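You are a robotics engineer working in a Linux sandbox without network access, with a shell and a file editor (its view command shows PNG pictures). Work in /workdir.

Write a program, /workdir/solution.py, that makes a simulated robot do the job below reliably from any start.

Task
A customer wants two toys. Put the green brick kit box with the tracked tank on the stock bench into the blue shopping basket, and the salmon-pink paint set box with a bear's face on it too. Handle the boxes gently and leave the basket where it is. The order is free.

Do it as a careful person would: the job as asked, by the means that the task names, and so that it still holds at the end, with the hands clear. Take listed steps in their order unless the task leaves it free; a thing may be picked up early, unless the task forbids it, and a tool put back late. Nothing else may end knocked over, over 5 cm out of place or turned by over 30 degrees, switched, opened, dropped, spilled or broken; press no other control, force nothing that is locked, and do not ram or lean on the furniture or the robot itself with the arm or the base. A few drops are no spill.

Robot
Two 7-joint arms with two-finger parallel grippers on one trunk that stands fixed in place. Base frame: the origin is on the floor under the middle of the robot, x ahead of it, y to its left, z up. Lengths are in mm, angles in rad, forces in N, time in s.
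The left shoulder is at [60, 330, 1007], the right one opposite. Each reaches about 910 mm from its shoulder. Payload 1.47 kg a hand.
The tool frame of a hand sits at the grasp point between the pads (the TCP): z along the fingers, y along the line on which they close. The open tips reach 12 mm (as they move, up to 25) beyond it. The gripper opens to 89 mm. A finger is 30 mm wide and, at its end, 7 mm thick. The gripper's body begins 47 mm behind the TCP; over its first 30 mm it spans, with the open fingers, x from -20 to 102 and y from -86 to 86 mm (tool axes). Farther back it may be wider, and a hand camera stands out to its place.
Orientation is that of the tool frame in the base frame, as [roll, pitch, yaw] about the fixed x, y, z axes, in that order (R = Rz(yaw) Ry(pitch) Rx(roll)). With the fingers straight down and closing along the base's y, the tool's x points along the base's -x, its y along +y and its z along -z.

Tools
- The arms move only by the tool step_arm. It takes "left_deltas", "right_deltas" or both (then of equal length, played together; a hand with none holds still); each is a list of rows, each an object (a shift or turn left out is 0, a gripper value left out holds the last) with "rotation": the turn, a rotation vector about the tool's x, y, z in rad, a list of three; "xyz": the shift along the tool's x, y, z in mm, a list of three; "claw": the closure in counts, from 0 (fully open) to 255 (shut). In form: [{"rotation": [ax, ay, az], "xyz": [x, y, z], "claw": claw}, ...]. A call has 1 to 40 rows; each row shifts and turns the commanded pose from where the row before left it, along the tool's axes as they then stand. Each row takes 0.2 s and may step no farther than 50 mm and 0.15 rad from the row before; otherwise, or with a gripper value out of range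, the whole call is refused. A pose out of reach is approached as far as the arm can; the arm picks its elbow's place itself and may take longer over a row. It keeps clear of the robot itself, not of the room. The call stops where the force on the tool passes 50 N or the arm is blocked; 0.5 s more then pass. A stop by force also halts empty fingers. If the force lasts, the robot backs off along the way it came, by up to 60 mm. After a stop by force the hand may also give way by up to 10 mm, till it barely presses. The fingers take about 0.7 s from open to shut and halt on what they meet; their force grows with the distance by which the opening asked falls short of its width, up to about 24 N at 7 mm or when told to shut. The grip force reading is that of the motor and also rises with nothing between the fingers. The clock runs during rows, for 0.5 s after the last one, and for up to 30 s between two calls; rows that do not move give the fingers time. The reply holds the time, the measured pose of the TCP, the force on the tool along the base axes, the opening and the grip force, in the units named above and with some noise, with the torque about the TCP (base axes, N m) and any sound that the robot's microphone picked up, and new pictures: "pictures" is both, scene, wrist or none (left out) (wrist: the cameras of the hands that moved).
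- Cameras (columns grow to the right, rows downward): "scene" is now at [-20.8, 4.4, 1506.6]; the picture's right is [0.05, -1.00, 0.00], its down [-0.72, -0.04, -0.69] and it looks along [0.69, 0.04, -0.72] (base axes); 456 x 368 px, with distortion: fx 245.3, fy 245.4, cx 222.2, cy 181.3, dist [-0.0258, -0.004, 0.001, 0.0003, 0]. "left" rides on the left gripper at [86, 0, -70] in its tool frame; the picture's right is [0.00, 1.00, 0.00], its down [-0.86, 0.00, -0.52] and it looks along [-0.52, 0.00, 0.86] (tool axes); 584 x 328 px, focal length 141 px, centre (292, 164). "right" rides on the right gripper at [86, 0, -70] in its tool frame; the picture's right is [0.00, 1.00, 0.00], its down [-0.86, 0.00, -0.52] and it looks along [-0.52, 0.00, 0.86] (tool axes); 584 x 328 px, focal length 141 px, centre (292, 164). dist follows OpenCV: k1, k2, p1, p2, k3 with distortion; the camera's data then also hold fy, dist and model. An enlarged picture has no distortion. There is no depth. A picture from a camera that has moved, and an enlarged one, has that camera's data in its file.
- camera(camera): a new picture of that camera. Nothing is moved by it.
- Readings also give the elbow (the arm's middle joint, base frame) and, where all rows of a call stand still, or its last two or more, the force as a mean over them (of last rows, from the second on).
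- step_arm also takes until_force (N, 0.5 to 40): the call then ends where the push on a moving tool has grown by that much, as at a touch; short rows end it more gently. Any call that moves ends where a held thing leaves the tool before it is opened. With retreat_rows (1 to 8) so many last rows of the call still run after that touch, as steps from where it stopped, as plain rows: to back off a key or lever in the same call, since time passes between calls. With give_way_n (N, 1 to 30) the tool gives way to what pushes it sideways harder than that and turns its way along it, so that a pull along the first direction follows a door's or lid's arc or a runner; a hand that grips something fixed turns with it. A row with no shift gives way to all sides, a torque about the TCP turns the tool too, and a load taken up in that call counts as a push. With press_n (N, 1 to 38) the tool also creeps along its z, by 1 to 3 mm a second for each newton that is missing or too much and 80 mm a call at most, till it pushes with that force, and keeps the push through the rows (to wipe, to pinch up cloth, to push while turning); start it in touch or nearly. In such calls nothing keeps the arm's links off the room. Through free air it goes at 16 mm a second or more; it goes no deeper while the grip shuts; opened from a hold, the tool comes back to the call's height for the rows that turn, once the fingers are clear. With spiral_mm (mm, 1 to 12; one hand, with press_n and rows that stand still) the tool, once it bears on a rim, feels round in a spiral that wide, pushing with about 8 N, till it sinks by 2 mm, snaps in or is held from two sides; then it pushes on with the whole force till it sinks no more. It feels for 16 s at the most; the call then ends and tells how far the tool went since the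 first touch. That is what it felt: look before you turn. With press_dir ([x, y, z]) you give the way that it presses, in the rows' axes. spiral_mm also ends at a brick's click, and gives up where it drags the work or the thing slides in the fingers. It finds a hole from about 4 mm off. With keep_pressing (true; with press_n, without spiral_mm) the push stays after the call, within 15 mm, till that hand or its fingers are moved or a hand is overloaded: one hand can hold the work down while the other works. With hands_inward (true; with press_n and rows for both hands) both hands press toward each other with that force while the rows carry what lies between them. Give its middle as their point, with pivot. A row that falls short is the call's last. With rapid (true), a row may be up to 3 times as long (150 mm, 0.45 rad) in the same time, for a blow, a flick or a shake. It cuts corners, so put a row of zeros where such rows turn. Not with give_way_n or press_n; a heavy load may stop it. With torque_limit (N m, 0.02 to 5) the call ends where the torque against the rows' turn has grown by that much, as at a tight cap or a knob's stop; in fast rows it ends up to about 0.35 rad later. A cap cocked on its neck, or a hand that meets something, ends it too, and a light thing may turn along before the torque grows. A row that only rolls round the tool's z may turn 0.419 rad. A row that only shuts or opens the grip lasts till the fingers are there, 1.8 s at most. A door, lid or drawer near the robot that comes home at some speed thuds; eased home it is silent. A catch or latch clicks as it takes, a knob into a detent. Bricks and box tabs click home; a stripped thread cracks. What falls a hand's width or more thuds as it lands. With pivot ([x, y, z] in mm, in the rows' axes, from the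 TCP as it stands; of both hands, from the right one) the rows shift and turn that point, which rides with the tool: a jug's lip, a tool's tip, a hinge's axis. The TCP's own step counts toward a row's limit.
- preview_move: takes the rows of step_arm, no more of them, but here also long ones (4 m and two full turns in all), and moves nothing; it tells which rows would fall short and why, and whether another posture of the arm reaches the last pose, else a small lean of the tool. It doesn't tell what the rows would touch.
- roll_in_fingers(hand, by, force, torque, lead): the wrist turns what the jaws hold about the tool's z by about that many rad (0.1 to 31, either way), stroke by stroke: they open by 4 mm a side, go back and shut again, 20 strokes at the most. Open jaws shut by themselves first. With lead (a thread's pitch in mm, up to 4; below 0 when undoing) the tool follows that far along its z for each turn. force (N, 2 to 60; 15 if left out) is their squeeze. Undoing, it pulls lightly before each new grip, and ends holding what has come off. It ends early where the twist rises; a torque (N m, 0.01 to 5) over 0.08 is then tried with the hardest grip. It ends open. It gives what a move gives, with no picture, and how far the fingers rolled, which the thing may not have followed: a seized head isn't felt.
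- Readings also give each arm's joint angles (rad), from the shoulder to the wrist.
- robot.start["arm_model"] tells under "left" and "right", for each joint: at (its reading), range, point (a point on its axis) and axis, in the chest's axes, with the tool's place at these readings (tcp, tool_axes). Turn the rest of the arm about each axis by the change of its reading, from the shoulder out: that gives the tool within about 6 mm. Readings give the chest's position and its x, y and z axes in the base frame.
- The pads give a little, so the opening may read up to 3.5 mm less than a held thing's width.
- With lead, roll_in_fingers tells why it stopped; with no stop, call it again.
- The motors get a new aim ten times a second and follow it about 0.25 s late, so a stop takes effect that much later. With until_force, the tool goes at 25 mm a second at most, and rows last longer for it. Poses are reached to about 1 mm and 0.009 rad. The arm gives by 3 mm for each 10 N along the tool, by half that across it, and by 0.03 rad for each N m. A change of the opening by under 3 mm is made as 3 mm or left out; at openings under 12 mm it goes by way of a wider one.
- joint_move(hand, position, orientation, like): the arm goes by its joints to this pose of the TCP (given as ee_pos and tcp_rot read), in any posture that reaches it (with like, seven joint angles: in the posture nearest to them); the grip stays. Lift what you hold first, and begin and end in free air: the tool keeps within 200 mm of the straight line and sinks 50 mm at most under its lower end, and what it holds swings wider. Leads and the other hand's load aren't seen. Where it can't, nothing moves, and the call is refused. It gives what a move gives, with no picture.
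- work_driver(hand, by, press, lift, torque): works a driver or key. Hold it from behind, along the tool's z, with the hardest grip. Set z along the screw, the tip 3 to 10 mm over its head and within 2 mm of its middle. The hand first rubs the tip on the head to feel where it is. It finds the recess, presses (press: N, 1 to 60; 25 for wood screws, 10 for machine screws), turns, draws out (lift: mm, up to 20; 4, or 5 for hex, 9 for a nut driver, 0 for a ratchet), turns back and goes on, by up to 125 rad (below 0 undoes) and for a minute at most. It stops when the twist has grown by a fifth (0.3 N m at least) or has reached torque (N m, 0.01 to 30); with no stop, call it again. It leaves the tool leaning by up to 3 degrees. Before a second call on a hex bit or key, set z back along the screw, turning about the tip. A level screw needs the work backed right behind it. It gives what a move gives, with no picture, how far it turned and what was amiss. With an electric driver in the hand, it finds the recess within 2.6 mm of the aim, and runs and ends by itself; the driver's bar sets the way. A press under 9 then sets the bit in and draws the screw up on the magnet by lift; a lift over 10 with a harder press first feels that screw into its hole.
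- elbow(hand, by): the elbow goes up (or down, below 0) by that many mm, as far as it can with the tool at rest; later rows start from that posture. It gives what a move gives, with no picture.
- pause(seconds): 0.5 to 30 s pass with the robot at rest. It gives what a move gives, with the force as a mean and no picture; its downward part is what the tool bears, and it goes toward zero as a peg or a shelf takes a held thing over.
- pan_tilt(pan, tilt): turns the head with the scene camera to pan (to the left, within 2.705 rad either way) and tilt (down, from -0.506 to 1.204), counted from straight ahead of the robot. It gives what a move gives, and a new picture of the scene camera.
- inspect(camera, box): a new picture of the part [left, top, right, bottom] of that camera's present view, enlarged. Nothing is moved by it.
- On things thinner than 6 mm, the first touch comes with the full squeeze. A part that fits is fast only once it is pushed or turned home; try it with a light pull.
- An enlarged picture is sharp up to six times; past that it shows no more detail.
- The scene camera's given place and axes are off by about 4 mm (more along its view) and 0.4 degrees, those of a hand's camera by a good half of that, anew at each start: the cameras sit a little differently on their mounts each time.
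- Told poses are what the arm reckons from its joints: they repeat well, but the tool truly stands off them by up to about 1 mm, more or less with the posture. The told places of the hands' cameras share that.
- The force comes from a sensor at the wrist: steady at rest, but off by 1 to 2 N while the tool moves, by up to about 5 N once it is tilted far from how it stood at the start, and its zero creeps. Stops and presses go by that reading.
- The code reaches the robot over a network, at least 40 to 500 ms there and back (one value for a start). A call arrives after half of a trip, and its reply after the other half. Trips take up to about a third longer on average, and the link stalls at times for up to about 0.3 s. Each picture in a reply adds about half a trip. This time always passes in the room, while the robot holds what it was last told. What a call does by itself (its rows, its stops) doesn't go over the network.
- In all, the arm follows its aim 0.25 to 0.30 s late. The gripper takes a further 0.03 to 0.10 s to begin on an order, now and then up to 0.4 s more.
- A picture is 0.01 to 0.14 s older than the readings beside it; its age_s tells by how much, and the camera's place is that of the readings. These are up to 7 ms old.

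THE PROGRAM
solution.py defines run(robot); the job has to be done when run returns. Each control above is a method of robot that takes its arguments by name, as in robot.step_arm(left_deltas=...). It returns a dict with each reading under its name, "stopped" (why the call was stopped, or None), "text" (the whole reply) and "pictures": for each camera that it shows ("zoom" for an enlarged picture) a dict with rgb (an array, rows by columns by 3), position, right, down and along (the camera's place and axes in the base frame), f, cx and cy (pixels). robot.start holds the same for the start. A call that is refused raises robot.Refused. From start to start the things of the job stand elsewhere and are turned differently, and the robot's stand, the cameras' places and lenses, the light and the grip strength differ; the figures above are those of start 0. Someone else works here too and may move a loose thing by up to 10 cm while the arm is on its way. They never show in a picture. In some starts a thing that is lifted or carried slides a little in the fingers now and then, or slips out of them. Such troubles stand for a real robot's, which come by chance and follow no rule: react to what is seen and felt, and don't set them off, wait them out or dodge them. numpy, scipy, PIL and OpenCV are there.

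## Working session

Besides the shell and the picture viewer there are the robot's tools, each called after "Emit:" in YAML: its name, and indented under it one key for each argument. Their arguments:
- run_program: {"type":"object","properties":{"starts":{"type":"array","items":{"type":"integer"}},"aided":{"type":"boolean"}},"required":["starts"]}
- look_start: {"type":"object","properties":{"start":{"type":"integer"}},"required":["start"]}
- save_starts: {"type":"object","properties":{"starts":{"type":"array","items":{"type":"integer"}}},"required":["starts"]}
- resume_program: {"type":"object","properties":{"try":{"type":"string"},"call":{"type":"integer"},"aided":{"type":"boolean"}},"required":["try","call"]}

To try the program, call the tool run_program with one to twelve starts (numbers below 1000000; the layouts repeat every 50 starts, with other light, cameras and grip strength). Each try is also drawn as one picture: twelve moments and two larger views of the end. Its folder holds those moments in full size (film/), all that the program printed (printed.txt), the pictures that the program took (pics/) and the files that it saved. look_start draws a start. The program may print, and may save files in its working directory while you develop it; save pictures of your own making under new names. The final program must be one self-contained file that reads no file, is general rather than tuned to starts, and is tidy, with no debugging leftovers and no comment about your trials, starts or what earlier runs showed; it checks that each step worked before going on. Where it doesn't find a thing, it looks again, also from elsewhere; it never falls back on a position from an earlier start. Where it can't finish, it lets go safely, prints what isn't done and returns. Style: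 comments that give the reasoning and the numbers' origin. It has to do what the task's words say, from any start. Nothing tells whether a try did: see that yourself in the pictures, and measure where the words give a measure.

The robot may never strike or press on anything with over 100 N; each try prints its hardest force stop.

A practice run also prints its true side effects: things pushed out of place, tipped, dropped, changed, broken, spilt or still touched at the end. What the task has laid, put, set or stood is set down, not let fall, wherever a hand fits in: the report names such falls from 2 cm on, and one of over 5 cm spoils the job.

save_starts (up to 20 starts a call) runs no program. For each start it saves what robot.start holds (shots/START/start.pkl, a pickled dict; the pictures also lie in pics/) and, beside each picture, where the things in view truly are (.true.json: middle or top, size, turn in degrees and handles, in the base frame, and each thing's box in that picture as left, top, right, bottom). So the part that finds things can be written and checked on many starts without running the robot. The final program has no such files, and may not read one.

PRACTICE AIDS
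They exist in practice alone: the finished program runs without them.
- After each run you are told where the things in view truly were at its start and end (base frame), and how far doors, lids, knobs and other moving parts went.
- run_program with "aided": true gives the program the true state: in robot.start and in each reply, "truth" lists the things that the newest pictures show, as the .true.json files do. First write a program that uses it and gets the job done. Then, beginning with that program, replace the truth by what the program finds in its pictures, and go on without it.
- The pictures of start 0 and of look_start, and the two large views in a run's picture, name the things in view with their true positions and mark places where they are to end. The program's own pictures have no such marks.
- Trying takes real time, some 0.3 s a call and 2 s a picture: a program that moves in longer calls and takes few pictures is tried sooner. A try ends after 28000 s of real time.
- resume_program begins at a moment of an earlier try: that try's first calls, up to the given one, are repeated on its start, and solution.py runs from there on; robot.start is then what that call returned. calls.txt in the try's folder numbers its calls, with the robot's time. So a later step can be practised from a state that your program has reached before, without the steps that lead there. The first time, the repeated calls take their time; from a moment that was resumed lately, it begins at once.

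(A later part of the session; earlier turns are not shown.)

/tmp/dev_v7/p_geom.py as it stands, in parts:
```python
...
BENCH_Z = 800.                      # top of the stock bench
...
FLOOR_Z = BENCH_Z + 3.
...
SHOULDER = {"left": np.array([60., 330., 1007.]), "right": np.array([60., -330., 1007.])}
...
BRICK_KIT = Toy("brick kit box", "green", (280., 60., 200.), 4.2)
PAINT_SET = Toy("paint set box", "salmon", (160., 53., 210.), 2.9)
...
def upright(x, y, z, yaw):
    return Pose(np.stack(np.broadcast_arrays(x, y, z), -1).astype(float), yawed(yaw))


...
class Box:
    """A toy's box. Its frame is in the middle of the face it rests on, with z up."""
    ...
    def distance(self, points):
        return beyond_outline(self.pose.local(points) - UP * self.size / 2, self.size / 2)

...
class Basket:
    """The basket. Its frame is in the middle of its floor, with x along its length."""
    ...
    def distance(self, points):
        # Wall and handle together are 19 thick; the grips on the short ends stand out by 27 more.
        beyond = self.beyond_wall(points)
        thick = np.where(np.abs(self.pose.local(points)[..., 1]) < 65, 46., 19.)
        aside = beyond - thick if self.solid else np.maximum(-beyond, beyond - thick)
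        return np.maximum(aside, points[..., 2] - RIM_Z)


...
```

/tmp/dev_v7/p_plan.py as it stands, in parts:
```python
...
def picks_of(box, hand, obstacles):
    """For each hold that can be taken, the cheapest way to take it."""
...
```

```bash
cd /workdir; cut -c1-220 runs/052_start469/printed.txt | grep -v "^ *\(step_arm\|camera\|joint_move\|pan_tilt\|preview\)" | head -150
```

```text
  1    3.2 l park<park_both<survey<w<_r [329, 520, 1270] F [0.5, -0.5, 0.2] w 88.8 0.1 el [-43, 280, 1282] q7 -0.6 
  2    6.1 r park<park_both<survey<w<_r [330, -520, 1270] F [0.7, 0.2, 0.1] w 88.8 0.0 el [-42, -280, 1282] q7 -0.7 
        truth [('brick', [591.0, -451.0, 900.0], -7.0, 0), ('shopp', [683.0, -69.0, 908.0], 177.0, 0), ('craft', [670.0, 293.0, 905.0], -79.0, 0)]
        handles 556/798 [662.6 -66.6 803. ] yaw -3.1 tilt 0
  4   12.2 r travel<look_from_above<sur [618, -88, 1230] F [0.7, 0.0, 0.6] w 88.8 0.1 el [102, -308, 1301] q7 -0.0 
        truth [('brick', [591.0, -451.0, 900.0], -7.0, 0), ('shopp', [683.0, -69.0, 908.0], 177.0, 0), ('craft', [670.0, 293.0, 905.0], -79.0, 0)]
        handles 851/994 [681.5 -69.4 803. ] yaw -3.0 tilt 0
        agree 0.79 green 2v [ 583.5 -448.1  900. ] yaw -5.6 tilt 0 h200
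        agree 0.70 salmon 2v [670.9 300.7 905. ] yaw -78.6 tilt 0 h210
  6   22.3 r travel<look_from_above<sur [534, -438, 1229] F [1.1, 0.5, 0.1] w 88.8 0.0 el [-1, -273, 1293] q7 -0.1 
        truth [('brick', [591.0, -451.0, 900.0], -7.0, 0), ('shopp', [683.0, -69.0, 908.0], 177.0, 0), ('craft', [670.0, 293.0, 905.0], -79.0, 0)]
        agree 0.83 green 3v [ 585.8 -448.5  900. ] yaw -6.2 tilt 0 h200
SURVEY basket [681.5 -69.4 803. ] yaw -3.0 tilt 0 | green [ 585.8 -448.5  900. ] yaw -6.2 tilt 0 h200 | salmon [670.9 300.7 905. ] yaw -78.6 tilt 0 h210
  8   29.3 r park<_run<_run_code        [330, -520, 1269] F [0.8, 0.1, -0.1] w 88.8 0.2 el [-42, -278, 1282] q7 -0.7 
  9   33.4 l travel<_run                [668, 317, 1090] F [0.1, -0.5, 0.2] w 88.8 0.0 el [258, 338, 1229] q7 -1.3 
 10   39.3 l _run<_run_code             [668, 313, 978] F [0.1, -0.8, -0.1] w 88.8 0.1 el [242, 342, 1242] q7 -1.3 
 11   41.1 l fingers<lift<_run          [668, 313, 978] F [-0.4, -0.7, 0.1] w 52.4 25.5 el [243, 342, 1242] q7 -1.3 
        truth [('brick', [591.0, -451.0, 900.0], -7.0, 0), ('shopp', [683.0, -69.0, 908.0], 177.0, 0), ('craft', [672.0, 293.0, 905.0], -79.0, 0)]
        grip slid [0. 0. 0.] turn 0.0 low 799 [671.1 299.3 904.4] yaw -78.8 tilt 0 h210
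 13   42.8 l lift<_run                  [668, 315, 994] F [0.2, -0.6, -2.6] w 52.4 26.0 el [242, 342, 1242] q7 -1.3 
 14   46.3 l lift<_run                  [519, 322, 1245] F [-0.3, -0.4, -2.4] w 52.4 25.7 el [158, 334, 1288] q7 -1.3 
        truth [('brick', [591.0, -451.0, 900.0], -7.0, 0), ('shopp', [683.0, -69.0, 908.0], 177.0, 0), ('craft', [523.0, 301.0, 1172.0], -79.0, 1)]
        grip slid [0. 0. 0.] turn 0.0 low 1066 [ 521.8  307.7 1171. ] yaw -78.7 tilt 0 h210
 16   50.0 l cross<_run                 [440, 182, 1245] F [0.1, -0.2, -2.5] w 52.4 26.2 el [92, 312, 1302] q7 -0.2 
        truth [('brick', [591.0, -451.0, 900.0], -7.0, 0), ('shopp', [683.0, -69.0, 908.0], 177.0, 0), ('craft', [457.0, 170.0, 1171.0], -30.0, 1)]
        grip slid [0. 0. 0.] turn 0.0 low 1066 [ 452.2  174.2 1170.8] yaw -30.2 tilt 0 h210
 18   53.5 l _run                       [440, 183, 991] F [0.1, -0.9, -2.1] w 52.4 25.5 el [40, 314, 1304] q7 -0.2 
 19   56.6 l _run                       [466, 229, 939] F [-0.2, -1.1, -1.7] w 52.4 26.3 el [181, 348, 1278] q7 -0.9 
 20   57.9 l fingers<_run<_run_code     [466, 228, 939] F [-0.4, -0.7, -0.4] w 88.8 0.3 el [181, 348, 1278] q7 -0.9 
 21   59.8 l _run<_run_code             [486, 262, 1090] F [-0.4, -1.2, 0.1] w 88.8 0.1 el [173, 356, 1281] q7 -0.7 
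DROP staged
 22   61.6 l withdraw<park<park_both<su [510, 303, 1127] F [-0.6, -1.0, -0.1] w 88.8 0.0 el [206, 374, 1262] q7 -0.6 
 23   62.5 l withdraw<park<park_both<su [510, 302, 1127] F [-0.6, -1.2, -0.1] w 88.8 0.0 el [207, 374, 1262] q7 -0.6 
 24   65.9 l travel<park<park_both<surv [331, 521, 1270] F [0.4, -0.4, -0.1] w 88.8 0.1 el [-41, 280, 1283] q7 -0.6 
 25   66.8 l park<park_both<survey<w    [331, 521, 1271] F [0.3, -0.5, 0.0] w 88.8 0.2 el [-41, 280, 1283] q7 -0.6 
        truth [('brick', [591.0, -451.0, 900.0], -7.0, 0), ('shopp', [683.0, -69.0, 908.0], 177.0, 0), ('craft', [466.0, 194.0, 826.0], -35.0, 90)]
        handles 566/812 [662.5 -66.7 803. ] yaw -3.1 tilt 0
 27   73.0 r travel<look_from_above<sur [618, -87, 1230] F [0.9, 0.0, 0.5] w 88.8 0.1 el [100, -307, 1301] q7 -0.0 
        truth [('brick', [591.0, -451.0, 900.0], -7.0, 0), ('shopp', [683.0, -69.0, 908.0], 177.0, 0), ('craft', [466.0, 194.0, 826.0], -35.0, 90)]
        handles 829/970 [681.9 -69.4 803. ] yaw -2.9 tilt 0
        agree 0.80 green 2v [ 586.4 -448.   900. ] yaw -5.4 tilt 0 h200
        agree 0.65 salmon 2v [457.  195.7 826.5] yaw -34.9 tilt 90 h210
 29   83.6 r travel<look_from_above<sur [538, -438, 1232] F [0.9, 0.4, 0.1] w 88.8 0.1 el [3, -277, 1294] q7 -0.1 
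        truth [('brick', [591.0, -451.0, 900.0], -7.0, 0), ('shopp', [683.0, -69.0, 908.0], 177.0, 0), ('craft', [466.0, 194.0, 826.0], -35.0, 90)]
        agree 0.84 green 3v [ 587.2 -451.3  900. ] yaw -6.2 tilt 0 h200
SURVEY basket [681.9 -69.4 803. ] yaw -2.9 tilt 0 | green [ 587.2 -451.3  900. ] yaw -6.2 tilt 0 h200 | salmon [457.  195.7 826.5] yaw -34.9 tilt 90 h210
PLAN green right cost 0.6/2.2 tilt 28.0 [ -0.   0. 181.] askew 0.0 [[0.0, 0.0, 0.0], [0.0, 0.0, 50.0]] [  0. -37.] 8.0
 31   96.6 r travel<approach<advance    [561, -447, 1087] F [0.3, 0.4, 0.3] w 88.8 0.0 el [48, -308, 1304] q7 -0.3 
        truth [('brick', [591.0, -451.0, 900.0], -7.0, 0), ('shopp', [683.0, -69.0, 908.0], 177.0, 0), ('craft', [466.0, 194.0, 826.0], -35.0, 90)]
        agree 0.96 green 1v [ 588.1 -450.6  900. ] yaw -6.9 tilt 0 h200
 33   98.2 r fingers<approach<advance   [561, -447, 1087] F [0.3, 0.2, 0.1] w 84.0 0.1 el [48, -308, 1304] q7 -0.3 
 34   99.3 r approach<advance           [572, -449, 1045] F [0.5, 0.6, 0.5] w 84.0 0.1 el [65, -317, 1304] q7 -0.3 
 35  102.7 r approach<advance           [587, -451, 980] F [0.4, 0.2, 0.3] w 84.0 0.0 el [97, -334, 1302] q7 -0.3 
        truth [('brick', [591.0, -451.0, 900.0], -7.0, 0), ('shopp', [683.0, -69.0, 908.0], 177.0, 0), ('craft', [466.0, 194.0, 826.0], -35.0, 90)]
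        agree 1.02 green 1v [ 587.2 -451.3  900. ] yaw -6.2 tilt 0 h200
 37  104.9 r fingers<lift<advance       [587, -451, 981] F [0.4, 0.4, 0.2] w 59.7 25.4 el [96, -334, 1302] q7 -0.3 
        truth [('brick', [591.0, -451.0, 900.0], -6.0, 0), ('shopp', [683.0, -69.0, 908.0], 177.0, 0), ('craft', [466.0, 194.0, 826.0], -35.0, 90)]
        grip slid [0. 0. 0.] turn 0.0 low 800 [ 587.2 -451.2  899.7] yaw -6.1 tilt 0 h200
 39  106.6 r lift<advance               [586, -452, 996] F [0.2, 0.2, -4.3] w 59.7 25.4 el [91, -331, 1303] q7 -0.3 
 40  110.3 r lift<advance               [588, -452, 1246] F [0.3, 0.2, -3.9] w 59.7 25.8 el [93, -335, 1303] q7 -0.2 
        truth [('brick', [592.0, -451.0, 1165.0], -6.0, 1), ('shopp', [683.0, -69.0, 908.0], 177.0, 0), ('craft', [466.0, 194.0, 826.0], -35.0, 90)]
        grip slid [0. 0. 0.] turn 0.0 low 1065 [ 588.3 -451.4 1165.3] yaw -6.1 tilt 0 h200
 42  114.0 r cross<advance              [633, -124, 1245] F [0.0, 0.3, -3.9] w 59.7 25.5 el [175, -312, 1281] q7 0.4 
        truth [('brick', [637.0, -122.0, 1164.0], 4.0, 0), ('shopp', [683.0, -69.0, 908.0], 177.0, 0), ('craft', [466.0, 194.0, 826.0], -35.0, 90)]
        grip slid [0. 0. 0.] turn 0.0 low 1064 [ 633.3 -123.4 1163.9] yaw 4.5 tilt 0 h200
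        truth [('brick', [637.0, -123.0, 1164.0], 4.0, 0), ('shopp', [683.0, -69.0, 908.0], 177.0, 0), ('craft', [466.0, 194.0, 826.0], -35.0, 90)]
        truth [('brick', [637.0, -123.0, 1164.0], 4.0, 0), ('shopp', [683.0, -69.0, 908.0], 177.0, 0), ('craft', [466.0, 194.0, 826.0], -35.0, 90)]
        handles 814/1200 [669.4 -68.6 803. ] yaw -3.2 tilt 0
        handles 830/1200 [664.9 -68.4 803. ] yaw -3.2 tilt 0
 46  127.2 r set_down<advance           [681, -108, 986] F [1.4, 0.3, -1.6] w 59.7 26.1 el [211, -318, 1263] q7 0.6 stopped in row 11 (right hand): the force on the tool changed by as much as was asked; the commanded pos
 47  128.3 r fingers<let_go<set_down<ad [680, -108, 987] F [0.5, 0.3, 0.1] w 72.1 0.0 el [210, -318, 1264] q7 0.6 
 48  129.8 r withdraw<let_go<set_down   [665, -109, 1045] F [0.6, 0.3, 0.1] w 72.1 0.0 el [184, -317, 1277] q7 0.6 
 49  131.1 r withdraw<let_go<set_down   [665, -109, 1120] F [0.5, 0.1, 0.3] w 72.1 0.2 el [180, -313, 1279] q7 0.5 
 50  132.2 r fingers<travel<park<park_b [665, -109, 1120] F [0.4, 0.3, 0.3] w 88.8 0.1 el [180, -313, 1279] q7 0.5 
 51  136.7 r travel<park<park_both<surv [330, -520, 1270] F [0.3, 0.2, 0.0] w 88.8 0.0 el [-54, -297, 1280] q7 -0.6 
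 52  137.8 r park<park_both<survey<w    [331, -519, 1270] F [0.1, 0.4, 0.2] w 88.8 0.1 el [-42, -280, 1282] q7 -0.6 
        truth [('brick', [683.0, -109.0, 903.0], 4.0, 0), ('shopp', [683.0, -69.0, 908.0], 177.0, 0), ('craft', [466.0, 194.0, 826.0], -35.0, 90)]
        handles 581/826 [662.6 -66.7 803. ] yaw -3.0 tilt 0
 54  144.3 l travel<look_from_above<sur [621, -39, 1230] F [0.2, -0.2, 0.8] w 88.8 0.0 el [180, 299, 1277] q7 0.2 
        truth [('brick', [683.0, -109.0, 903.0], 4.0, 0), ('shopp', [683.0, -69.0, 908.0], 177.0, 0), ('craft', [466.0, 194.0, 826.0], -35.0, 90)]
        handles 833/992 [682.9 -69.4 803. ] yaw -2.7 tilt 0
        agree 0.90 green 2v [ 682.9 -110.6  900. ] yaw 4.0 tilt 0 h200
        agree 0.73 salmon 2v [452.8 196.8 826.5] yaw -35.1 tilt 90 h210
 56  154.5 l travel<look_from_above<sur [406, 214, 1231] F [0.3, -0.4, -0.1] w 88.8 0.1 el [-126, 277, 1233] q7 -0.4 
        truth [('brick', [683.0, -109.0, 903.0], 4.0, 0), ('shopp', [683.0, -69.0, 908.0], 177.0, 0), ('craft', [466.0, 194.0, 826.0], -35.0, 90)]
        agree 0.70 salmon 3v [461.  194.1 826.5] yaw -33.9 tilt 90 h210
SURVEY basket [682.9 -69.4 803. ] yaw -2.7 tilt 0 | green [ 682.9 -110.6  900. ] yaw 4.0 tilt 0 h200 | salmon [461.  194.1 826.5] yaw -33.9 tilt 90 h210
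 58  162.8 l travel<look_from_above<sur [383, 211, 1230] F [0.5, -0.5, 0.3] w 88.8 0.1 el [-141, 280, 1221] q7 -0.4 
        truth [('brick', [683.0, -109.0, 903.0], 4.0, 0), ('shopp', [683.0, -69.0, 908.0], 177.0, 0), ('craft', [466.0, 194.0, 826.0], -35.0, 90)]
PLAN push [461.  194.1 826.5] yaw -33.9 tilt 0 h53 edge 297 now inf push 14.8 (array([583.8, 166.2, 848.7]), array([426.4, 301.8, 848.7]), array([-33.9,   7.4,  20. ]))
PLAN push [461.  194.1 826.5] yaw -33.9 tilt 0 h53 edge 297 now inf push 16.1 (array([568.8, 144.2, 858.1]), array([439.3, 202.7, 858.1]), array([-33.9, -14.3,  50. ]))
 60  170.8 l travel<push<stand_up<advan [584, 166, 1049] F [0.6, -0.3, 0.0] w 88.8 0.0 el [107, 315, 1301] q7 -0.4 
 61  172.0 l fingers<push<stand_up<adva [584, 166, 1049] F [0.6, -0.4, 0.5] w 59.9 0.1 el [106, 315, 1301] q7 -0.4 
 62  180.7 l push<stand_up<advance      [584, 166, 849] F [0.3, -0.5, 0.2] w 59.9 0.1 el [188, 330, 1276] q7 -0.3 
 63  189.9 l push<stand_up<advance      [427, 302, 849] F [1.7, -0.4, 1.7] w 59.9 0.1 el [20, 294, 1300] q7 0.1 
 64  198.6 l push<stand_up<advance      [427, 302, 1048] F [0.4, -0.5, -0.1] w 59.9 0.0 el [-80, 277, 1264] q7 0.1 
 65  200.3 l withdraw<park<park_both<su [417, 302, 1107] F [0.4, -0.2, 0.2] w 59.9 0.1 el [-86, 277, 1261] q7 0.1 
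 66  201.3 l withdraw<park<park_both<su [417, 300, 1120] F [-0.2, -0.3, 0.0] w 59.9 0.1 el [-84, 278, 1262] q7 0.1 
 67  202.4 l fingers<travel<park<park_b [417, 300, 1120] F [0.0, -0.5, 0.0] w 88.8 0.0 el [-84, 278, 1262] q7 0.1 
 68  205.7 l travel<park<park_both<surv [329, 521, 1270] F [0.8, -0.5, 0.1] w 88.8 0.0 el [-64, 312, 1277] q7 -0.5 
 69  206.9 l park<park_both<survey<w    [330, 520, 1270] F [0.3, -0.6, 0.4] w 88.8 0.2 el [-42, 282, 1282] q7 -0.6 
        truth [('brick', [683.0, -109.0, 903.0], 4.0, 0), ('shopp', [683.0, -69.0, 908.0], 177.0, 0), ('craft', [338.0, 231.0, 826.0], 8.0, 90)]
        handles 582/828 [662.7 -66.8 803. ] yaw -3.0 tilt 0
 71  214.0 l travel<look_from_above<sur [621, -40, 1229] F [0.6, -0.1, 0.0] w 88.8 0.0 el [182, 300, 1277] q7 0.2 
        truth [('brick', [683.0, -109.0, 903.0], 4.0, 0), ('shopp', [683.0, -69.0, 908.0], 177.0, 0), ('craft', [338.0, 231.0, 826.0], 8.0, 90)]
        handles 853/1024 [683.1 -69.3 803. ] yaw -2.8 tilt 0
        agree 0.92 green 2v [ 682.7 -110.6  900. ] yaw 4.1 tilt 0 h200
        agree 0.77 salmon 2v [324.  234.2 826.5] yaw 7.2 tilt 90 h210
 73  229.8 l travel<look_from_above<sur [277, 251, 1228] F [0.4, -0.5, 0.1] w 88.8 0.1 el [-201, 295, 1146] q7 -0.4 
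        truth [('brick', [683.0, -109.0, 903.0], 4.0, 0), ('shopp', [683.0, -69.0, 908.0], 177.0, 0), ('craft', [338.0, 231.0, 826.0], 8.0, 90)]
        agree 0.73 salmon 3v [326.8 233.4 826.5] yaw 8.5 tilt 90 h210
SURVEY basket [683.1 -69.3 803. ] yaw -2.8 tilt 0 | green [ 682.7 -110.6  900. ] yaw 4.1 tilt 0 h200 | salmon [326.8 233.4 826.5] yaw 8.5 tilt 90 h210
 75  239.5 l travel<look_from_above<sur [381, 246, 1230] F [0.0, -0.3, 0.2] w 88.8 0.1 el [-147, 281, 1216] q7 -0.3 
        truth [('brick', [683.0, -109.0, 903.0], 4.0, 0), ('shopp', [683.0, -69.0, 908.0], 177.0, 0), ('craft', [338.0, 231.0, 826.0], 8.0, 90)]
PLAN push [326.8 233.4 826.5] yaw 8.5 tilt 0 h53 edge 304 now inf push 14.7 (array([308.9,  89.2, 843. ]), array([313.3, 182.9, 843. ]), array([-81.5, -84. ,   0. ]))
PLAN push [326.8 233.4 826.5] yaw 8.5 tilt 0 h53 edge 304 now inf push 14.5 (array([213.1, 216.5, 843. ]), array([280.4, 240.8, 843. ]), array([-171.5, -176.9,    0. ]))
 77  248.2 l park<stand_up<advance      [330, 520, 1270] F [0.1, -0.1, 0.0] w 88.8 0.1 el [-43, 280, 1282] q7 -0.7 
 78  255.3 r travel<push<stand_up<advan [211, 215, 1042] F [0.0, 0.1, -0.3] w 88.8 0.0 el [178, -208, 1252] q7 -1.7 
 79  256.4 r fingers<push<stand_up<adva [211, 215, 1042] F [-0.1, 0.4, -0.2] w 59.9 0.0 el [178, -209, 1252] q7 -1.7 
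 80  258.0 r push<stand_up<advance      [211, 216, 1019] F [-0.4, 0.2, -0.1] w 59.9 0.1 el [181, -210, 1251] q7 -1.7  right hand out of reach, approached as far as the arm can: row 1 (row 1: the arm would meet the other 
Looking again: the fingers don't get down behind the fallen box
 81  259.7 r withdraw<park<park_both<su [211, 215, 1079] F [-0.3, 0.3, -0.3] w 59.9 0.0 el [173, -202, 1251] q7 -1.7 
 82  260.9 r withdraw<park<park_both<su [211, 216, 1120] F [0.1, 0.3, -0.2] w 59.9 0.1 el [167, -188, 1245] q7 -1.7 
 83  262.2 r fingers<travel<park<park_b [210, 216, 1120] F [-0.3, 0.0, -0.2] w 88.8 0.1 el [167, -187, 1245] q7 -1.7 
 84  269.1 r travel<park<park_both<surv [330, -520, 1272] F [0.2, 0.5, -0.3] w 88.8 0.1 el [-39, -276, 1283] q7 -0.7 
 85  270.1 r park<park_both<survey<w    [330, -519, 1269] F [0.2, 0.2, 0.0] w 88.8 0.0 el [-39, -275, 1282] q7 -0.7 
        truth [('brick', [683.0, -109.0, 903.0], 4.0, 0), ('shopp', [683.0, -69.0, 908.0], 177.0, 0), ('craft', [338.0, 231.0, 826.0], 8.0, 90)]
        handles 584/828 [662.8 -66.7 803. ] yaw -3.0 tilt 0
 87  276.6 l travel<look_from_above<sur [622, -39, 1228] F [0.2, -0.2, 0.2] w 88.8 0.1 el [182, 299, 1277] q7 0.2 
        truth [('brick', [683.0, -109.0, 903.0], 4.0, 0), ('shopp', [683.0, -69.0, 908.0], 177.0, 0), ('craft', [338.0, 231.0, 826.0], 8.0, 90)]
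        handles 851/1030 [683.4 -69.3 803. ] yaw -2.8 tilt 0
        agree 0.92 green 2v [ 682.9 -110.9  900. ] yaw 4.1 tilt 0 h200
        agree 0.77 salmon 2v [323.  234.1 826.5] yaw 7.4 tilt 90 h210
 89  287.5 l travel<look_from_above<sur [276, 251, 1229] F [0.6, -0.3, -0.3] w 88.8 0.1 el [-202, 298, 1145] q7 -0.3 
        truth [('brick', [683.0, -109.0, 903.0], 4.0, 0), ('shopp', [683.0, -69.0, 908.0], 177.0, 0), ('craft', [338.0, 231.0, 826.0], 8.0, 90)]
        agree 0.72 salmon 3v [324.2 234.1 826.5] yaw 7.1 tilt 90 h210
SURVEY basket [683.4 -69.3 803. ] yaw -2.8 tilt 0 | green [ 682.9 -110.9  900. ] yaw 4.1 tilt 0 h200 | salmon [324.2 234.1 826.5] yaw 7.1 tilt 90 h210
 91  294.8 l travel<look_from_above<sur [382, 247, 1229] F [0.4, 0.0, 0.0] w 88.8 0.1 el [-146, 280, 1216] q7 -0.3 
        truth [('brick', [683.0, -109.0, 903.0], 4.0, 0), ('shopp', [683.0, -69.0, 908.0], 177.0, 0), ('craft', [338.0, 231.0, 826.0], 8.0, 90)]
PLAN push [324.2 234.1 826.5] yaw 7.1 tilt 0 h53 edge 305 now inf push 30.5 (array([319.6, 376.9, 858.1]), array([347.9, 328.3, 858.1]), array([97.1, 90. , 50. ]))
PLAN push [324.2 234.1 826.5] yaw 7.1 tilt 0 h53 edge 305 now inf push 15.2 (array([207.8, 238.5, 843. ]), array([247.7, 264.8, 843. ]), array([-172.9,  176.2,    0. ]))
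 93  303.3 l park<stand_up<advance      [330, 520, 1270] F [0.1, -0.3, -0.2] w 88.8 0.0 el [-42, 280, 1282] q7 -0.6 
 94  310.4 r travel<push<stand_up<advan [205, 238, 1059] F [-0.1, 0.7, -0.1] w 88.8 0.0 el [182, -180, 1233] q7 -1.7  right hand out of reach, approached as far as the arm can: row 32 (row 32: the arm would meet the othe
Looking again: the hand didn't get over the fallen box
 95  312.2 r withdraw<park<park_both<su [206, 238, 1118] F [-0.2, 0.4, -0.2] w 88.8 0.0 el [166, -158, 1225] q7 -1.7 
 96  313.1 r withdraw<park<park_both<su [205, 238, 1121] F [-0.2, 0.3, -0.3] w 88.8 0.1 el [165, -157, 1225] q7 -1.7 
 97  320.0 r travel<park<park_both<surv [328, -520, 1271] F [0.3, 0.8, 0.0] w 88.8 0.1 el [-39, -273, 1282] q7 -0.7 
 98  321.0 r park<park_both<survey<w    [330, -520, 1270] F [-0.1, 0.4, 0.1] w 88.8 0.1 el [-39, -273, 1282] q7 -0.7 
        truth [('brick', [683.0, -109.0, 903.0], 4.0, 0), ('shopp', [683.0, -69.0, 908.0], 177.0, 0), ('craft', [338.0, 231.0, 826.0], 8.0, 90)]
        handles 583/825 [662.7 -66.7 803. ] yaw -3.0 tilt 0
```

```bash
cd /workdir; cut -c1-200 runs/052_start469/printed.txt | awk '/^ 98 /{f=1} f' | grep -v "handles\|agree\|park<\|travel<look\|fingers<travel\|travel<park" | awk '!/truth/ || $0!=last {print} /truth/{last=$0}' | head -90
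```

```text
        truth [('brick', [683.0, -109.0, 903.0], 4.0, 0), ('shopp', [683.0, -69.0, 908.0], 177.0, 0), ('craft', [338.0, 231.0, 826.0], 8.0, 90)]
SURVEY basket [683.2 -69.8 803. ] yaw -2.9 tilt 0 | green [ 682.8 -110.2  900. ] yaw 4.4 tilt 0 h200 | salmon [326.7 233.5 826.5] yaw 8.1 tilt 90 h210
PLAN push [326.7 233.5 826.5] yaw 8.1 tilt 0 h53 edge 305 now inf push 13.0 (array([307.7,  89.4, 843. ]), array([312.8, 183.1, 843. ]), array([-81.9, -84.5,   0. ]))
PLAN push [326.7 233.5 826.5] yaw 8.1 tilt 0 h53 edge 305 now inf push 14.2 (array([212.8, 217.4, 843. ]), array([280.3, 241.1, 843. ]), array([-171.9, -177.4,    0. ]))
106  352.4 l travel<push<stand_up<advan [307, 88, 1045] F [-0.1, -0.8, -0.3] w 88.8 0.1 el [-48, 323, 1284] q7 -0.9 
107  353.7 l fingers<push<stand_up<adva [307, 88, 1045] F [-0.2, -0.8, 0.1] w 59.9 0.0 el [-49, 323, 1284] q7 -0.9 
108  362.6 l push<stand_up<advance      [307, 90, 843] F [0.0, -0.8, 0.0] w 59.7 0.0 el [22, 303, 1301] q7 -0.8 
109  367.0 l push<stand_up<advance      [314, 182, 844] F [0.4, -1.6, 0.3] w 59.9 0.3 el [-23, 318, 1292] q7 -1.1 
110  375.7 l push<stand_up<advance      [313, 183, 1043] F [0.1, -0.6, -0.2] w 59.9 0.0 el [-88, 326, 1265] q7 -1.2 
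        truth [('brick', [683.0, -109.0, 903.0], 4.0, 0), ('shopp', [683.0, -69.0, 908.0], 177.0, 0), ('craft', [345.0, 307.0, 826.0], 5.0, 90)]
SURVEY basket [683.  -69.8 803. ] yaw -2.8 tilt 0 | green [ 682.7 -110.2  900. ] yaw 4.4 tilt 0 h200 | salmon [333.  310.3 826.5] yaw 4.2 tilt 90 h210
PLAN push [333.  310.3 826.5] yaw 4.2 tilt 0 h53 edge 305 now 6.0 push 14.6 (array([296.7, 448. , 843. ]), array([302.6, 393.9, 843. ]), array([94.2, 96. ,  0. ]))
PLAN push [333.  310.3 826.5] yaw 4.2 tilt 0 h53 edge 305 now 9.5 push 15.6 (array([348.4, 454.1, 858.1]), array([387.7, 386.9, 858.1]), array([94.2, 81.5, 50. ]))
PLAN swing [265. 390. 826.] [ 341.  306. 1008.] [0. 6.] yaw [10.  4.]
123  423.8 l travel<swing<_swing<stand_ [254, 454, 1061] F [-0.1, -0.9, 0.8] w 88.8 0.1 el [-61, 431, 1259] q7 -0.7 
125  436.4 l swing<_swing<stand_up<adva [265, 391, 826] F [0.0, -1.1, 0.3] w 88.8 0.0 el [-55, 551, 1170] q7 -0.9 
126  438.2 l fingers<swing<_swing<stand [265, 391, 827] F [0.1, -1.9, 3.0] w 55.9 25.7 el [-55, 552, 1168] q7 -0.9 
127  448.8 l swing<_swing<stand_up<adva [341, 304, 1006] F [0.3, -0.9, -2.4] w 52.4 21.6 el [-108, 330, 1253] q7 0.1 
128  450.0 l swing<_swing<stand_up<adva [341, 304, 1003] F [-0.1, -0.8, -1.4] w 52.4 22.2 el [-108, 330, 1253] q7 0.1 stopped in row 1 (left hand): the force on the tool changed by as much as was aske
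129  451.4 l fingers<swing<_swing<stand [342, 304, 1003] F [0.5, -0.5, 0.0] w 88.8 0.0 el [-108, 329, 1253] q7 0.1 
        truth [('brick', [683.0, -109.0, 903.0], 4.0, 0), ('shopp', [683.0, -69.0, 908.0], 177.0, 0), ('craft', [410.0, 310.0, 905.0], 5.0, 0)]
SURVEY basket [682.7 -69.1 803. ] yaw -2.8 tilt 0 | green [ 683.  -110.1  900. ] yaw 4.0 tilt 0 h200 | salmon [405.6 310.3 905. ] yaw 3.5 tilt 0 h210
PLAN salmon left cost 0.1/4.4 tilt 15.0 [ -0.   0. 185.] askew 0.0 [[0.0, 0.0, 0.0], [0.0, 20.0, 0.0]] [-59.  52.] 0.0
139  482.4 l travel<approach<advance    [392, 309, 1094] F [0.0, -0.9, -0.1] w 88.8 0.1 el [-89, 257, 1254] q7 -0.1 
PLAN salmon left cost 0.1/4.4 tilt 15.0 [ -0.   0. 185.] askew 0.0 [[0.0, 0.0, 0.0], [0.0, 20.0, 0.0]] [-59.  52.] 0.0
141  485.6 l travel<approach<advance    [396, 308, 1093] F [0.6, -0.8, 0.4] w 88.8 0.0 el [-84, 253, 1256] q7 -0.1 
143  487.2 l fingers<approach<advance   [396, 308, 1093] F [0.6, -1.0, 0.2] w 76.7 0.0 el [-85, 253, 1255] q7 -0.1 
144  488.4 l approach<advance           [402, 308, 1048] F [0.0, -1.2, 0.2] w 76.7 0.0 el [-83, 255, 1257] q7 -0.1 
145  491.7 l approach<advance           [409, 309, 985] F [0.0, -0.9, 0.1] w 76.7 0.1 el [-71, 259, 1265] q7 -0.1 
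147  493.9 l fingers<lift<advance       [410, 308, 986] F [-0.6, -0.5, 0.1] w 52.4 25.2 el [-71, 260, 1265] q7 -0.1 
        truth [('brick', [683.0, -109.0, 903.0], 4.0, 0), ('shopp', [683.0, -69.0, 908.0], 177.0, 0), ('craft', [410.0, 308.0, 905.0], 5.0, 0)]
        grip slid [0. 0. 0.] turn 0.0 low 801 [409.8 308.4 905.9] yaw 4.8 tilt 0 h210
149  495.7 l lift<advance               [410, 309, 999] F [0.4, -0.5, -2.7] w 52.4 24.9 el [-72, 260, 1265] q7 -0.1 
150  499.6 l lift<advance               [410, 309, 1250] F [0.3, -0.9, -0.1] w 0.0 19.0 el [-26, 273, 1286] q7 -0.0 stopped in row 14 (left hand): the held thing left the tool; the commanded pose is n
Looking again: the paint set box slipped out
        truth [('brick', [683.0, -109.0, 903.0], 4.0, 0), ('shopp', [683.0, -69.0, 908.0], 177.0, 0), ('craft', [410.0, 307.0, 905.0], 5.0, 0)]
SURVEY basket [682.8 -69.5 803. ] yaw -2.8 tilt 0 | green [ 682.7 -110.3  900. ] yaw 4.2 tilt 0 h200 | salmon [399.2 307.7 905. ] yaw 4.6 tilt 0 h210
PLAN salmon left cost 0.1/4.4 tilt 15.0 [ -0.   0. 185.] askew 0.0 [[0.0, 0.0, 0.0], [0.0, 20.0, 0.0]] [-59.  52.] -0.0
158  526.6 l travel<approach<advance    [385, 306, 1094] F [0.6, -1.0, 0.2] w 88.3 0.1 el [-94, 250, 1249] q7 -0.1 
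PLAN salmon left cost 0.1/4.4 tilt 15.0 [ -0.   0. 185.] askew 0.0 [[0.0, 0.0, 0.0], [0.0, 20.0, 0.0]] [-59.  52.] -0.0
160  529.9 l travel<approach<advance    [396, 305, 1094] F [0.4, -0.5, 0.1] w 88.3 0.0 el [-85, 254, 1256] q7 -0.1 
162  531.5 l fingers<approach<advance   [396, 305, 1094] F [0.6, -0.4, 0.1] w 77.5 0.0 el [-85, 254, 1255] q7 -0.1 
163  532.6 l approach<advance           [401, 305, 1049] F [0.4, -0.4, 0.0] w 77.5 0.0 el [-85, 256, 1256] q7 -0.1 
164  535.9 l approach<advance           [410, 305, 984] F [0.4, -0.8, 0.2] w 77.5 0.1 el [-70, 257, 1264] q7 -0.1 
166  538.2 l fingers<lift<advance       [410, 305, 985] F [0.6, -0.1, 2.9] w 52.4 25.7 el [-71, 257, 1264] q7 -0.1 
        truth [('brick', [683.0, -109.0, 903.0], 4.0, 0), ('shopp', [683.0, -69.0, 908.0], 177.0, 0), ('craft', [410.0, 306.0, 905.0], 5.0, 1)]
        grip slid [0. 0. 0.] turn 0.0 low 800 [410.2 305.3 905.4] yaw 4.7 tilt 0 h210
168  539.8 l lift<advance               [409, 306, 999] F [0.6, -0.7, -2.6] w 52.4 25.5 el [-73, 256, 1263] q7 -0.1 
169  543.5 l lift<advance               [411, 306, 1251] F [0.0, -0.6, 0.4] w 0.0 21.0 el [-25, 274, 1287] q7 -0.0 stopped in row 14 (left hand): the held thing left the tool; the commanded pose is no
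Looking again: the paint set box slipped out
        truth [('brick', [683.0, -109.0, 903.0], 4.0, 0), ('shopp', [683.0, -69.0, 908.0], 177.0, 0), ('craft', [411.0, 307.0, 905.0], 5.0, 0)]
SURVEY basket [683.4 -69.4 803. ] yaw -2.9 tilt 0 | green [ 683.7 -110.1  900. ] yaw 4.5 tilt 0 h200 | salmon [400.4 307.2 905. ] yaw 3.8 tilt 0 h210
PLAN salmon left cost 0.1/4.4 tilt 15.0 [ -0.   0. 185.] askew 0.0 [[0.0, 0.0, 0.0], [0.0, 20.0, 0.0]] [-59.  52.] -0.0
177  570.5 l travel<approach<advance    [386, 307, 1094] F [0.1, -0.6, 0.2] w 88.8 0.1 el [-94, 252, 1250] q7 -0.1 
PLAN salmon left cost 0.1/4.4 tilt 15.0 [ -0.   0. 185.] askew 0.0 [[0.0, 0.0, 0.0], [0.0, 20.0, 0.0]] [-59.  52.] -0.0
179  573.6 l travel<approach<advance    [396, 304, 1094] F [0.0, -0.5, -0.2] w 88.8 0.1 el [-84, 255, 1256] q7 -0.1 
181  575.2 l fingers<approach<advance   [396, 304, 1094] F [0.7, -0.6, 0.4] w 76.7 0.0 el [-84, 255, 1256] q7 -0.1 
182  576.3 l approach<advance           [402, 303, 1049] F [0.5, -0.6, -0.3] w 76.7 0.1 el [-84, 256, 1256] q7 -0.1 
183  579.6 l approach<advance           [410, 305, 985] F [0.5, -0.5, 0.0] w 76.7 0.0 el [-71, 257, 1264] q7 -0.1 
185  581.9 l fingers<lift<advance       [410, 305, 985] F [0.4, 0.2, 2.6] w 52.9 25.5 el [-72, 257, 1264] q7 -0.1 
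        truth [('brick', [683.0, -109.0, 903.0], 4.0, 0), ('shopp', [683.0, -69.0, 908.0], 177.0, 0), ('craft', [411.0, 305.0, 905.0], 5.0, 1)]
        grip slid [0. 0. 0.] turn 0.0 low 800 [409.8 305.1 905.6] yaw 5.2 tilt 0 h210
187  583.5 l lift<advance               [410, 305, 999] F [0.5, -1.3, -2.2] w 52.4 26.1 el [-72, 257, 1264] q7 -0.1 
188  587.0 l lift<advance               [411, 306, 1250] F [0.3, -0.8, -2.2] w 52.4 25.8 el [-26, 274, 1287] q7 -0.0 
        truth [('brick', [683.0, -109.0, 903.0], 4.0, 0), ('shopp', [683.0, -69.0, 908.0], 177.0, 0), ('craft', [411.0, 305.0, 1170.0], 5.0, 0)]
        grip slid [0. 0. 0.] turn 0.0 low 1065 [ 410.7  305.4 1170.4] yaw 5.4 tilt 0 h210
190  589.6 l cross<advance              [495, 154, 1262] F [0.2, -0.7, 0.2] w 0.0 13.9 el [27, 282, 1299] q7 0.3 stopped in row 7 (left hand): the held thing left the tool; the commanded pose is now t
Looking again: the paint set box slipped out
        truth [('brick', [683.0, -109.0, 903.0], 4.0, 0), ('shopp', [683.0, -69.0, 908.0], 177.0, 0), ('craft', [699.0, 137.0, 880.0], -104.0, 90)]
SURVEY basket [683.3 -68.6 803. ] yaw -2.8 tilt 0 | green [ 683.2 -109.8  900. ] yaw 4.0 tilt 0 h200 | salmon [698.9 137.2 880. ] yaw -13.4 tilt 0 h160
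PLAN turns [698.9 137.2 880. ] yaw -13.4 tilt 0 h160 left 0
Looking again: the paint set box can't be brought into the basket from where it is
SURVEY basket [683.3 -69.4 803. ] yaw -2.8 tilt 0 | green [ 683.2 -109.9  900. ] yaw 4.0 tilt 0 h200 | salmon [696.7 139.5 880. ] yaw -15.2 tilt 0 h160
Not done: the paint set box is not in the basket.



                                                                                                                                                                                                        
```

```bash
cd /workdir; cut -c1-200 runs/052_start459/printed.txt | grep -v "handles\|park<\|travel<look\|fingers<travel\|travel<park" | awk '!/truth/ || $0!=last {print} /truth/{last=$0}' | grep -n -B14 -A3 "met something" | head -70
```

```text
52-        grip slid [0. 0. 0.] turn 0.0 low 800 [ 818.1 -257.1  900.4] yaw 3.1 tilt 0 h200
53- 56  172.3 r lift<advance               [792, -259, 1008] F [0.6, 0.8, -3.6] w 59.2 27.3 el [241, -355, 1242] q7 0.5 
54- 57  174.5 r lift<advance               [769, -262, 1112] F [0.6, 0.4, 0.1] w 0.0 16.8 el [198, -353, 1270] q7 0.3 stopped in row 6 (right hand): the held thing left the tool; the commanded pose is no
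55-Looking again: the brick kit box slipped out
56-        truth [('brick', [797.0, -223.0, 904.0], 2.0, 17), ('shopp', [680.0, -8.0, 908.0], -4.0, 0), ('craft', [435.0, 245.0, 826.0], 163.0, 90)]
57-        agree 0.69 green 2v [ 803.1 -197.7  900. ] yaw 2.7 tilt 0 h200
58-        agree 0.81 salmon 2v [435.  247.8 826.5] yaw -17.7 tilt 90 h210
59-        agree 0.81 green 3v [ 796.6 -196.6  900. ] yaw 3.1 tilt 0 h200
60-SURVEY basket [681.   -8.7 803. ] yaw -3.5 tilt 0 | green [ 796.6 -196.6  900. ] yaw 3.1 tilt 0 h200 | salmon [435.  247.8 826.5] yaw -17.7 tilt 90 h210
61-PLAN green right cost 1071.5/1073.0 tilt 28.0 [-50.   0. 201.] askew 0.2 [[6.0, 10.0, 0.0], [0.0, 0.0, 50.0]] [  0. -49.] -0.0
62- 66  216.4 r travel<approach<advance    [720, -205, 1108] F [0.0, 0.7, -0.2] w 88.8 0.0 el [205, -346, 1267] q7 0.1 
63-        agree 0.95 green 1v [ 795.  -197.1  900. ] yaw 3.1 tilt 0 h200
64- 68  218.7 r approach<advance           [732, -203, 1065] F [0.1, 0.9, -0.2] w 88.8 0.1 el [218, -348, 1259] q7 0.1 
65- 69  220.9 r approach<advance           [736, -202, 1044] F [0.1, 1.1, 1.0] w 88.8 0.3 el [225, -352, 1254] q7 0.1 stopped in row 1 (right hand): the force on the tool changed by as much as was asked;
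66:Looking again: the fingers met something on their way down
67-        agree 0.70 green 2v [ 794.3 -197.5  900. ] yaw 2.5 tilt 0 h200
68-        agree 0.81 salmon 2v [435.3 249.5 826.5] yaw -17.7 tilt 90 h210
69-        agree 0.80 green 3v [ 796.9 -197.2  900. ] yaw 3.7 tilt 0 h200
70-SURVEY basket [681.1  -8.6 803. ] yaw -3.5 tilt 0 | green [ 796.9 -197.2  900. ] yaw 3.7 tilt 0 h200 | salmon [435.3 249.5 826.5] yaw -17.7 tilt 90 h210
71-PLAN green right cost 1070.8/1073.1 tilt 28.0 [ -0.   0. 201.] askew 0.2 [[6.0, 20.0, 0.0], [0.0, 10.0, 0.0]] [ -6. -49.] 0.0
72- 79  267.3 r travel<approach<advance    [771, -204, 1108] F [0.1, 0.3, -0.5] w 88.8 0.1 el [261, -341, 1227] q7 0.1 
73-        agree 0.90 green 1v [ 796. -196.  900.] yaw 2.0 tilt 0 h200
74-PLAN green right cost 1071.1/1072.6 tilt 28.0 [-50.   0. 201.] askew 0.2 [[6.0, 10.0, 0.0], [0.0, 0.0, 50.0]] [  0. -49.] 0.0
75- 81  276.1 r travel<approach<advance    [720, -204, 1108] F [0.2, 0.7, -0.2] w 88.8 0.0 el [206, -345, 1266] q7 0.1 
76-        agree 0.95 green 1v [ 796.  -196.1  900. ] yaw 3.6 tilt 0 h200
77- 83  278.2 r approach<advance           [731, -201, 1064] F [0.0, 0.6, 0.2] w 88.8 0.1 el [218, -347, 1259] q7 0.1 
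78- 84  280.4 r approach<advance           [736, -199, 1043] F [0.3, 0.7, -0.5] w 88.8 0.2 el [225, -348, 1254] q7 0.1 stopped in row 1 (right hand): the force on the tool changed by as much as was asked
79:Looking again: the fingers met something on their way down
80-        truth [('brick', [798.0, -254.0, 900.0], 2.0, 0), ('shopp', [680.0, -8.0, 908.0], -4.0, 0), ('craft', [435.0, 245.0, 826.0], 163.0, 90)]
81-        agree 0.77 green 2v [ 800.1 -252.8  900. ] yaw 2.9 tilt 0 h200
82-        agree 0.80 salmon 2v [436.4 251.7 826.5] yaw -17.4 tilt 90 h210
```

```bash
cd /workdir; export OMP_NUM_THREADS=1; cat dev/ed.py; cat > /tmp/t9.py <<'E'
import sys,os,pickle,time; import numpy as np
exec(''.join(open(f).read() for f in ('dev/p_geom.py','dev/p_see.py','dev/p_plan.py','dev/p_raise.py')))
np.set_printoptions(precision=0,suppress=True)
box=Box(PAINT_SET,np.array(PAINT_SET.size)[::-1],upright(699,137,BENCH_Z,np.radians(-14)))
basket=Basket(upright(683,-69,FLOOR_Z,np.radians(-3)))
other=[Box(BRICK_KIT,np.array(BRICK_KIT.size),upright(683,-109,FLOOR_Z,np.radians(4)))]
print(basket.distance(box.corners))
for h in SHOULDER:
  ps=picks_of(box,h,[basket]+other)
  print(h,[(round(p.cost,1),p.hold.p,np.degrees(np.arccos(-p.hold.R[2,2])).round(),np.degrees(p.pose.yaw).round(),p.shape) for p in ps])
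E
python3 /tmp/t9.py; awk 'length>120{print FILENAME": "FNR": "length}' dev/p_geom.py dev/p_see.py dev/p_plan.py dev/p_raise.py dev/p_job.py
```

```text
def sub(f, a, b, n=1):
    s=open(f).read(); assert s.count(a)>=1, (f,a); open(f,'w').write(s.replace(a,b) if n==0 else s.replace(a,b,n))
P='dev/p_plan.py'; G='dev/p_geom.py'; J='dev/p_job.py'; S='dev/p_see.py'; D='dev/p_debug.py'
[ 72.  52. 124. 104.  32.  12.  84.  64.]
left [(np.float64(1062.6), array([-57.,   0., 129.]), np.float64(0.0), np.float64(-14.0), np.int64(7)), (np.float64(1059.9), array([-57.,   0., 135.]), np.float64(15.0), np.float64(-14.0), np.int64(7)), (np.float64(1060.0), array([-38.,   0., 141.]), np.float64(28.0), np.float64(-14.0), np.int64(7)), (np.float64(1059.8), array([-57.,   0., 141.]), np.float64(28.0), np.float64(-14.0), np.int64(7)), (np.float64(1060.9), array([-19.,   0., 147.]), np.float64(38.0), np.float64(-14.0), np.int64(7)), (np.float64(1060.3), array([-38.,   0., 147.]), np.float64(38.0), np.float64(-14.0), np.int64(7)), (np.float64(1060.1), array([-57.,   0., 147.]), np.float64(38.0), np.float64(-14.0), np.int64(7)), (np.float64(1061.3), array([-19.,   0., 152.]), np.float64(46.0), np.float64(-14.0), np.int64(7)), (np.float64(1060.8), array([-38.,   0., 152.]), np.float64(46.0), np.float64(-14.0), np.int64(7)), (np.float64(1060.7), array([-57.,   0., 152.]), np.float64(46.0), np.float64(-14.0), np.int64(7)), (np.float64(1062.0), array([-19.,   0., 157.]), np.float64(53.0), np.float64(-14.0), np.int64(7)), (np.float64(1061.5), array([-38.,   0., 157.]), np.float64(53.0), np.float64(-14.0), np.int64(7)), (np.float64(1061.5), array([-57.,   0., 157.]), np.float64(53.0), np.float64(-14.0), np.int64(7)), (np.float64(1062.9), array([-19.,   0., 162.]), np.float64(60.0), np.float64(-14.0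), np.int64(7)), (np.float64(1062.5), array([-38.,   0., 162.]), np.float64(60.0), np.float64(-14.0), np.int64(7)), (np.float64(541.7), array([-57.,   0., 162.]), np.float64(60.0), np.float64(-14.0), np.int64(4))]
right []
```

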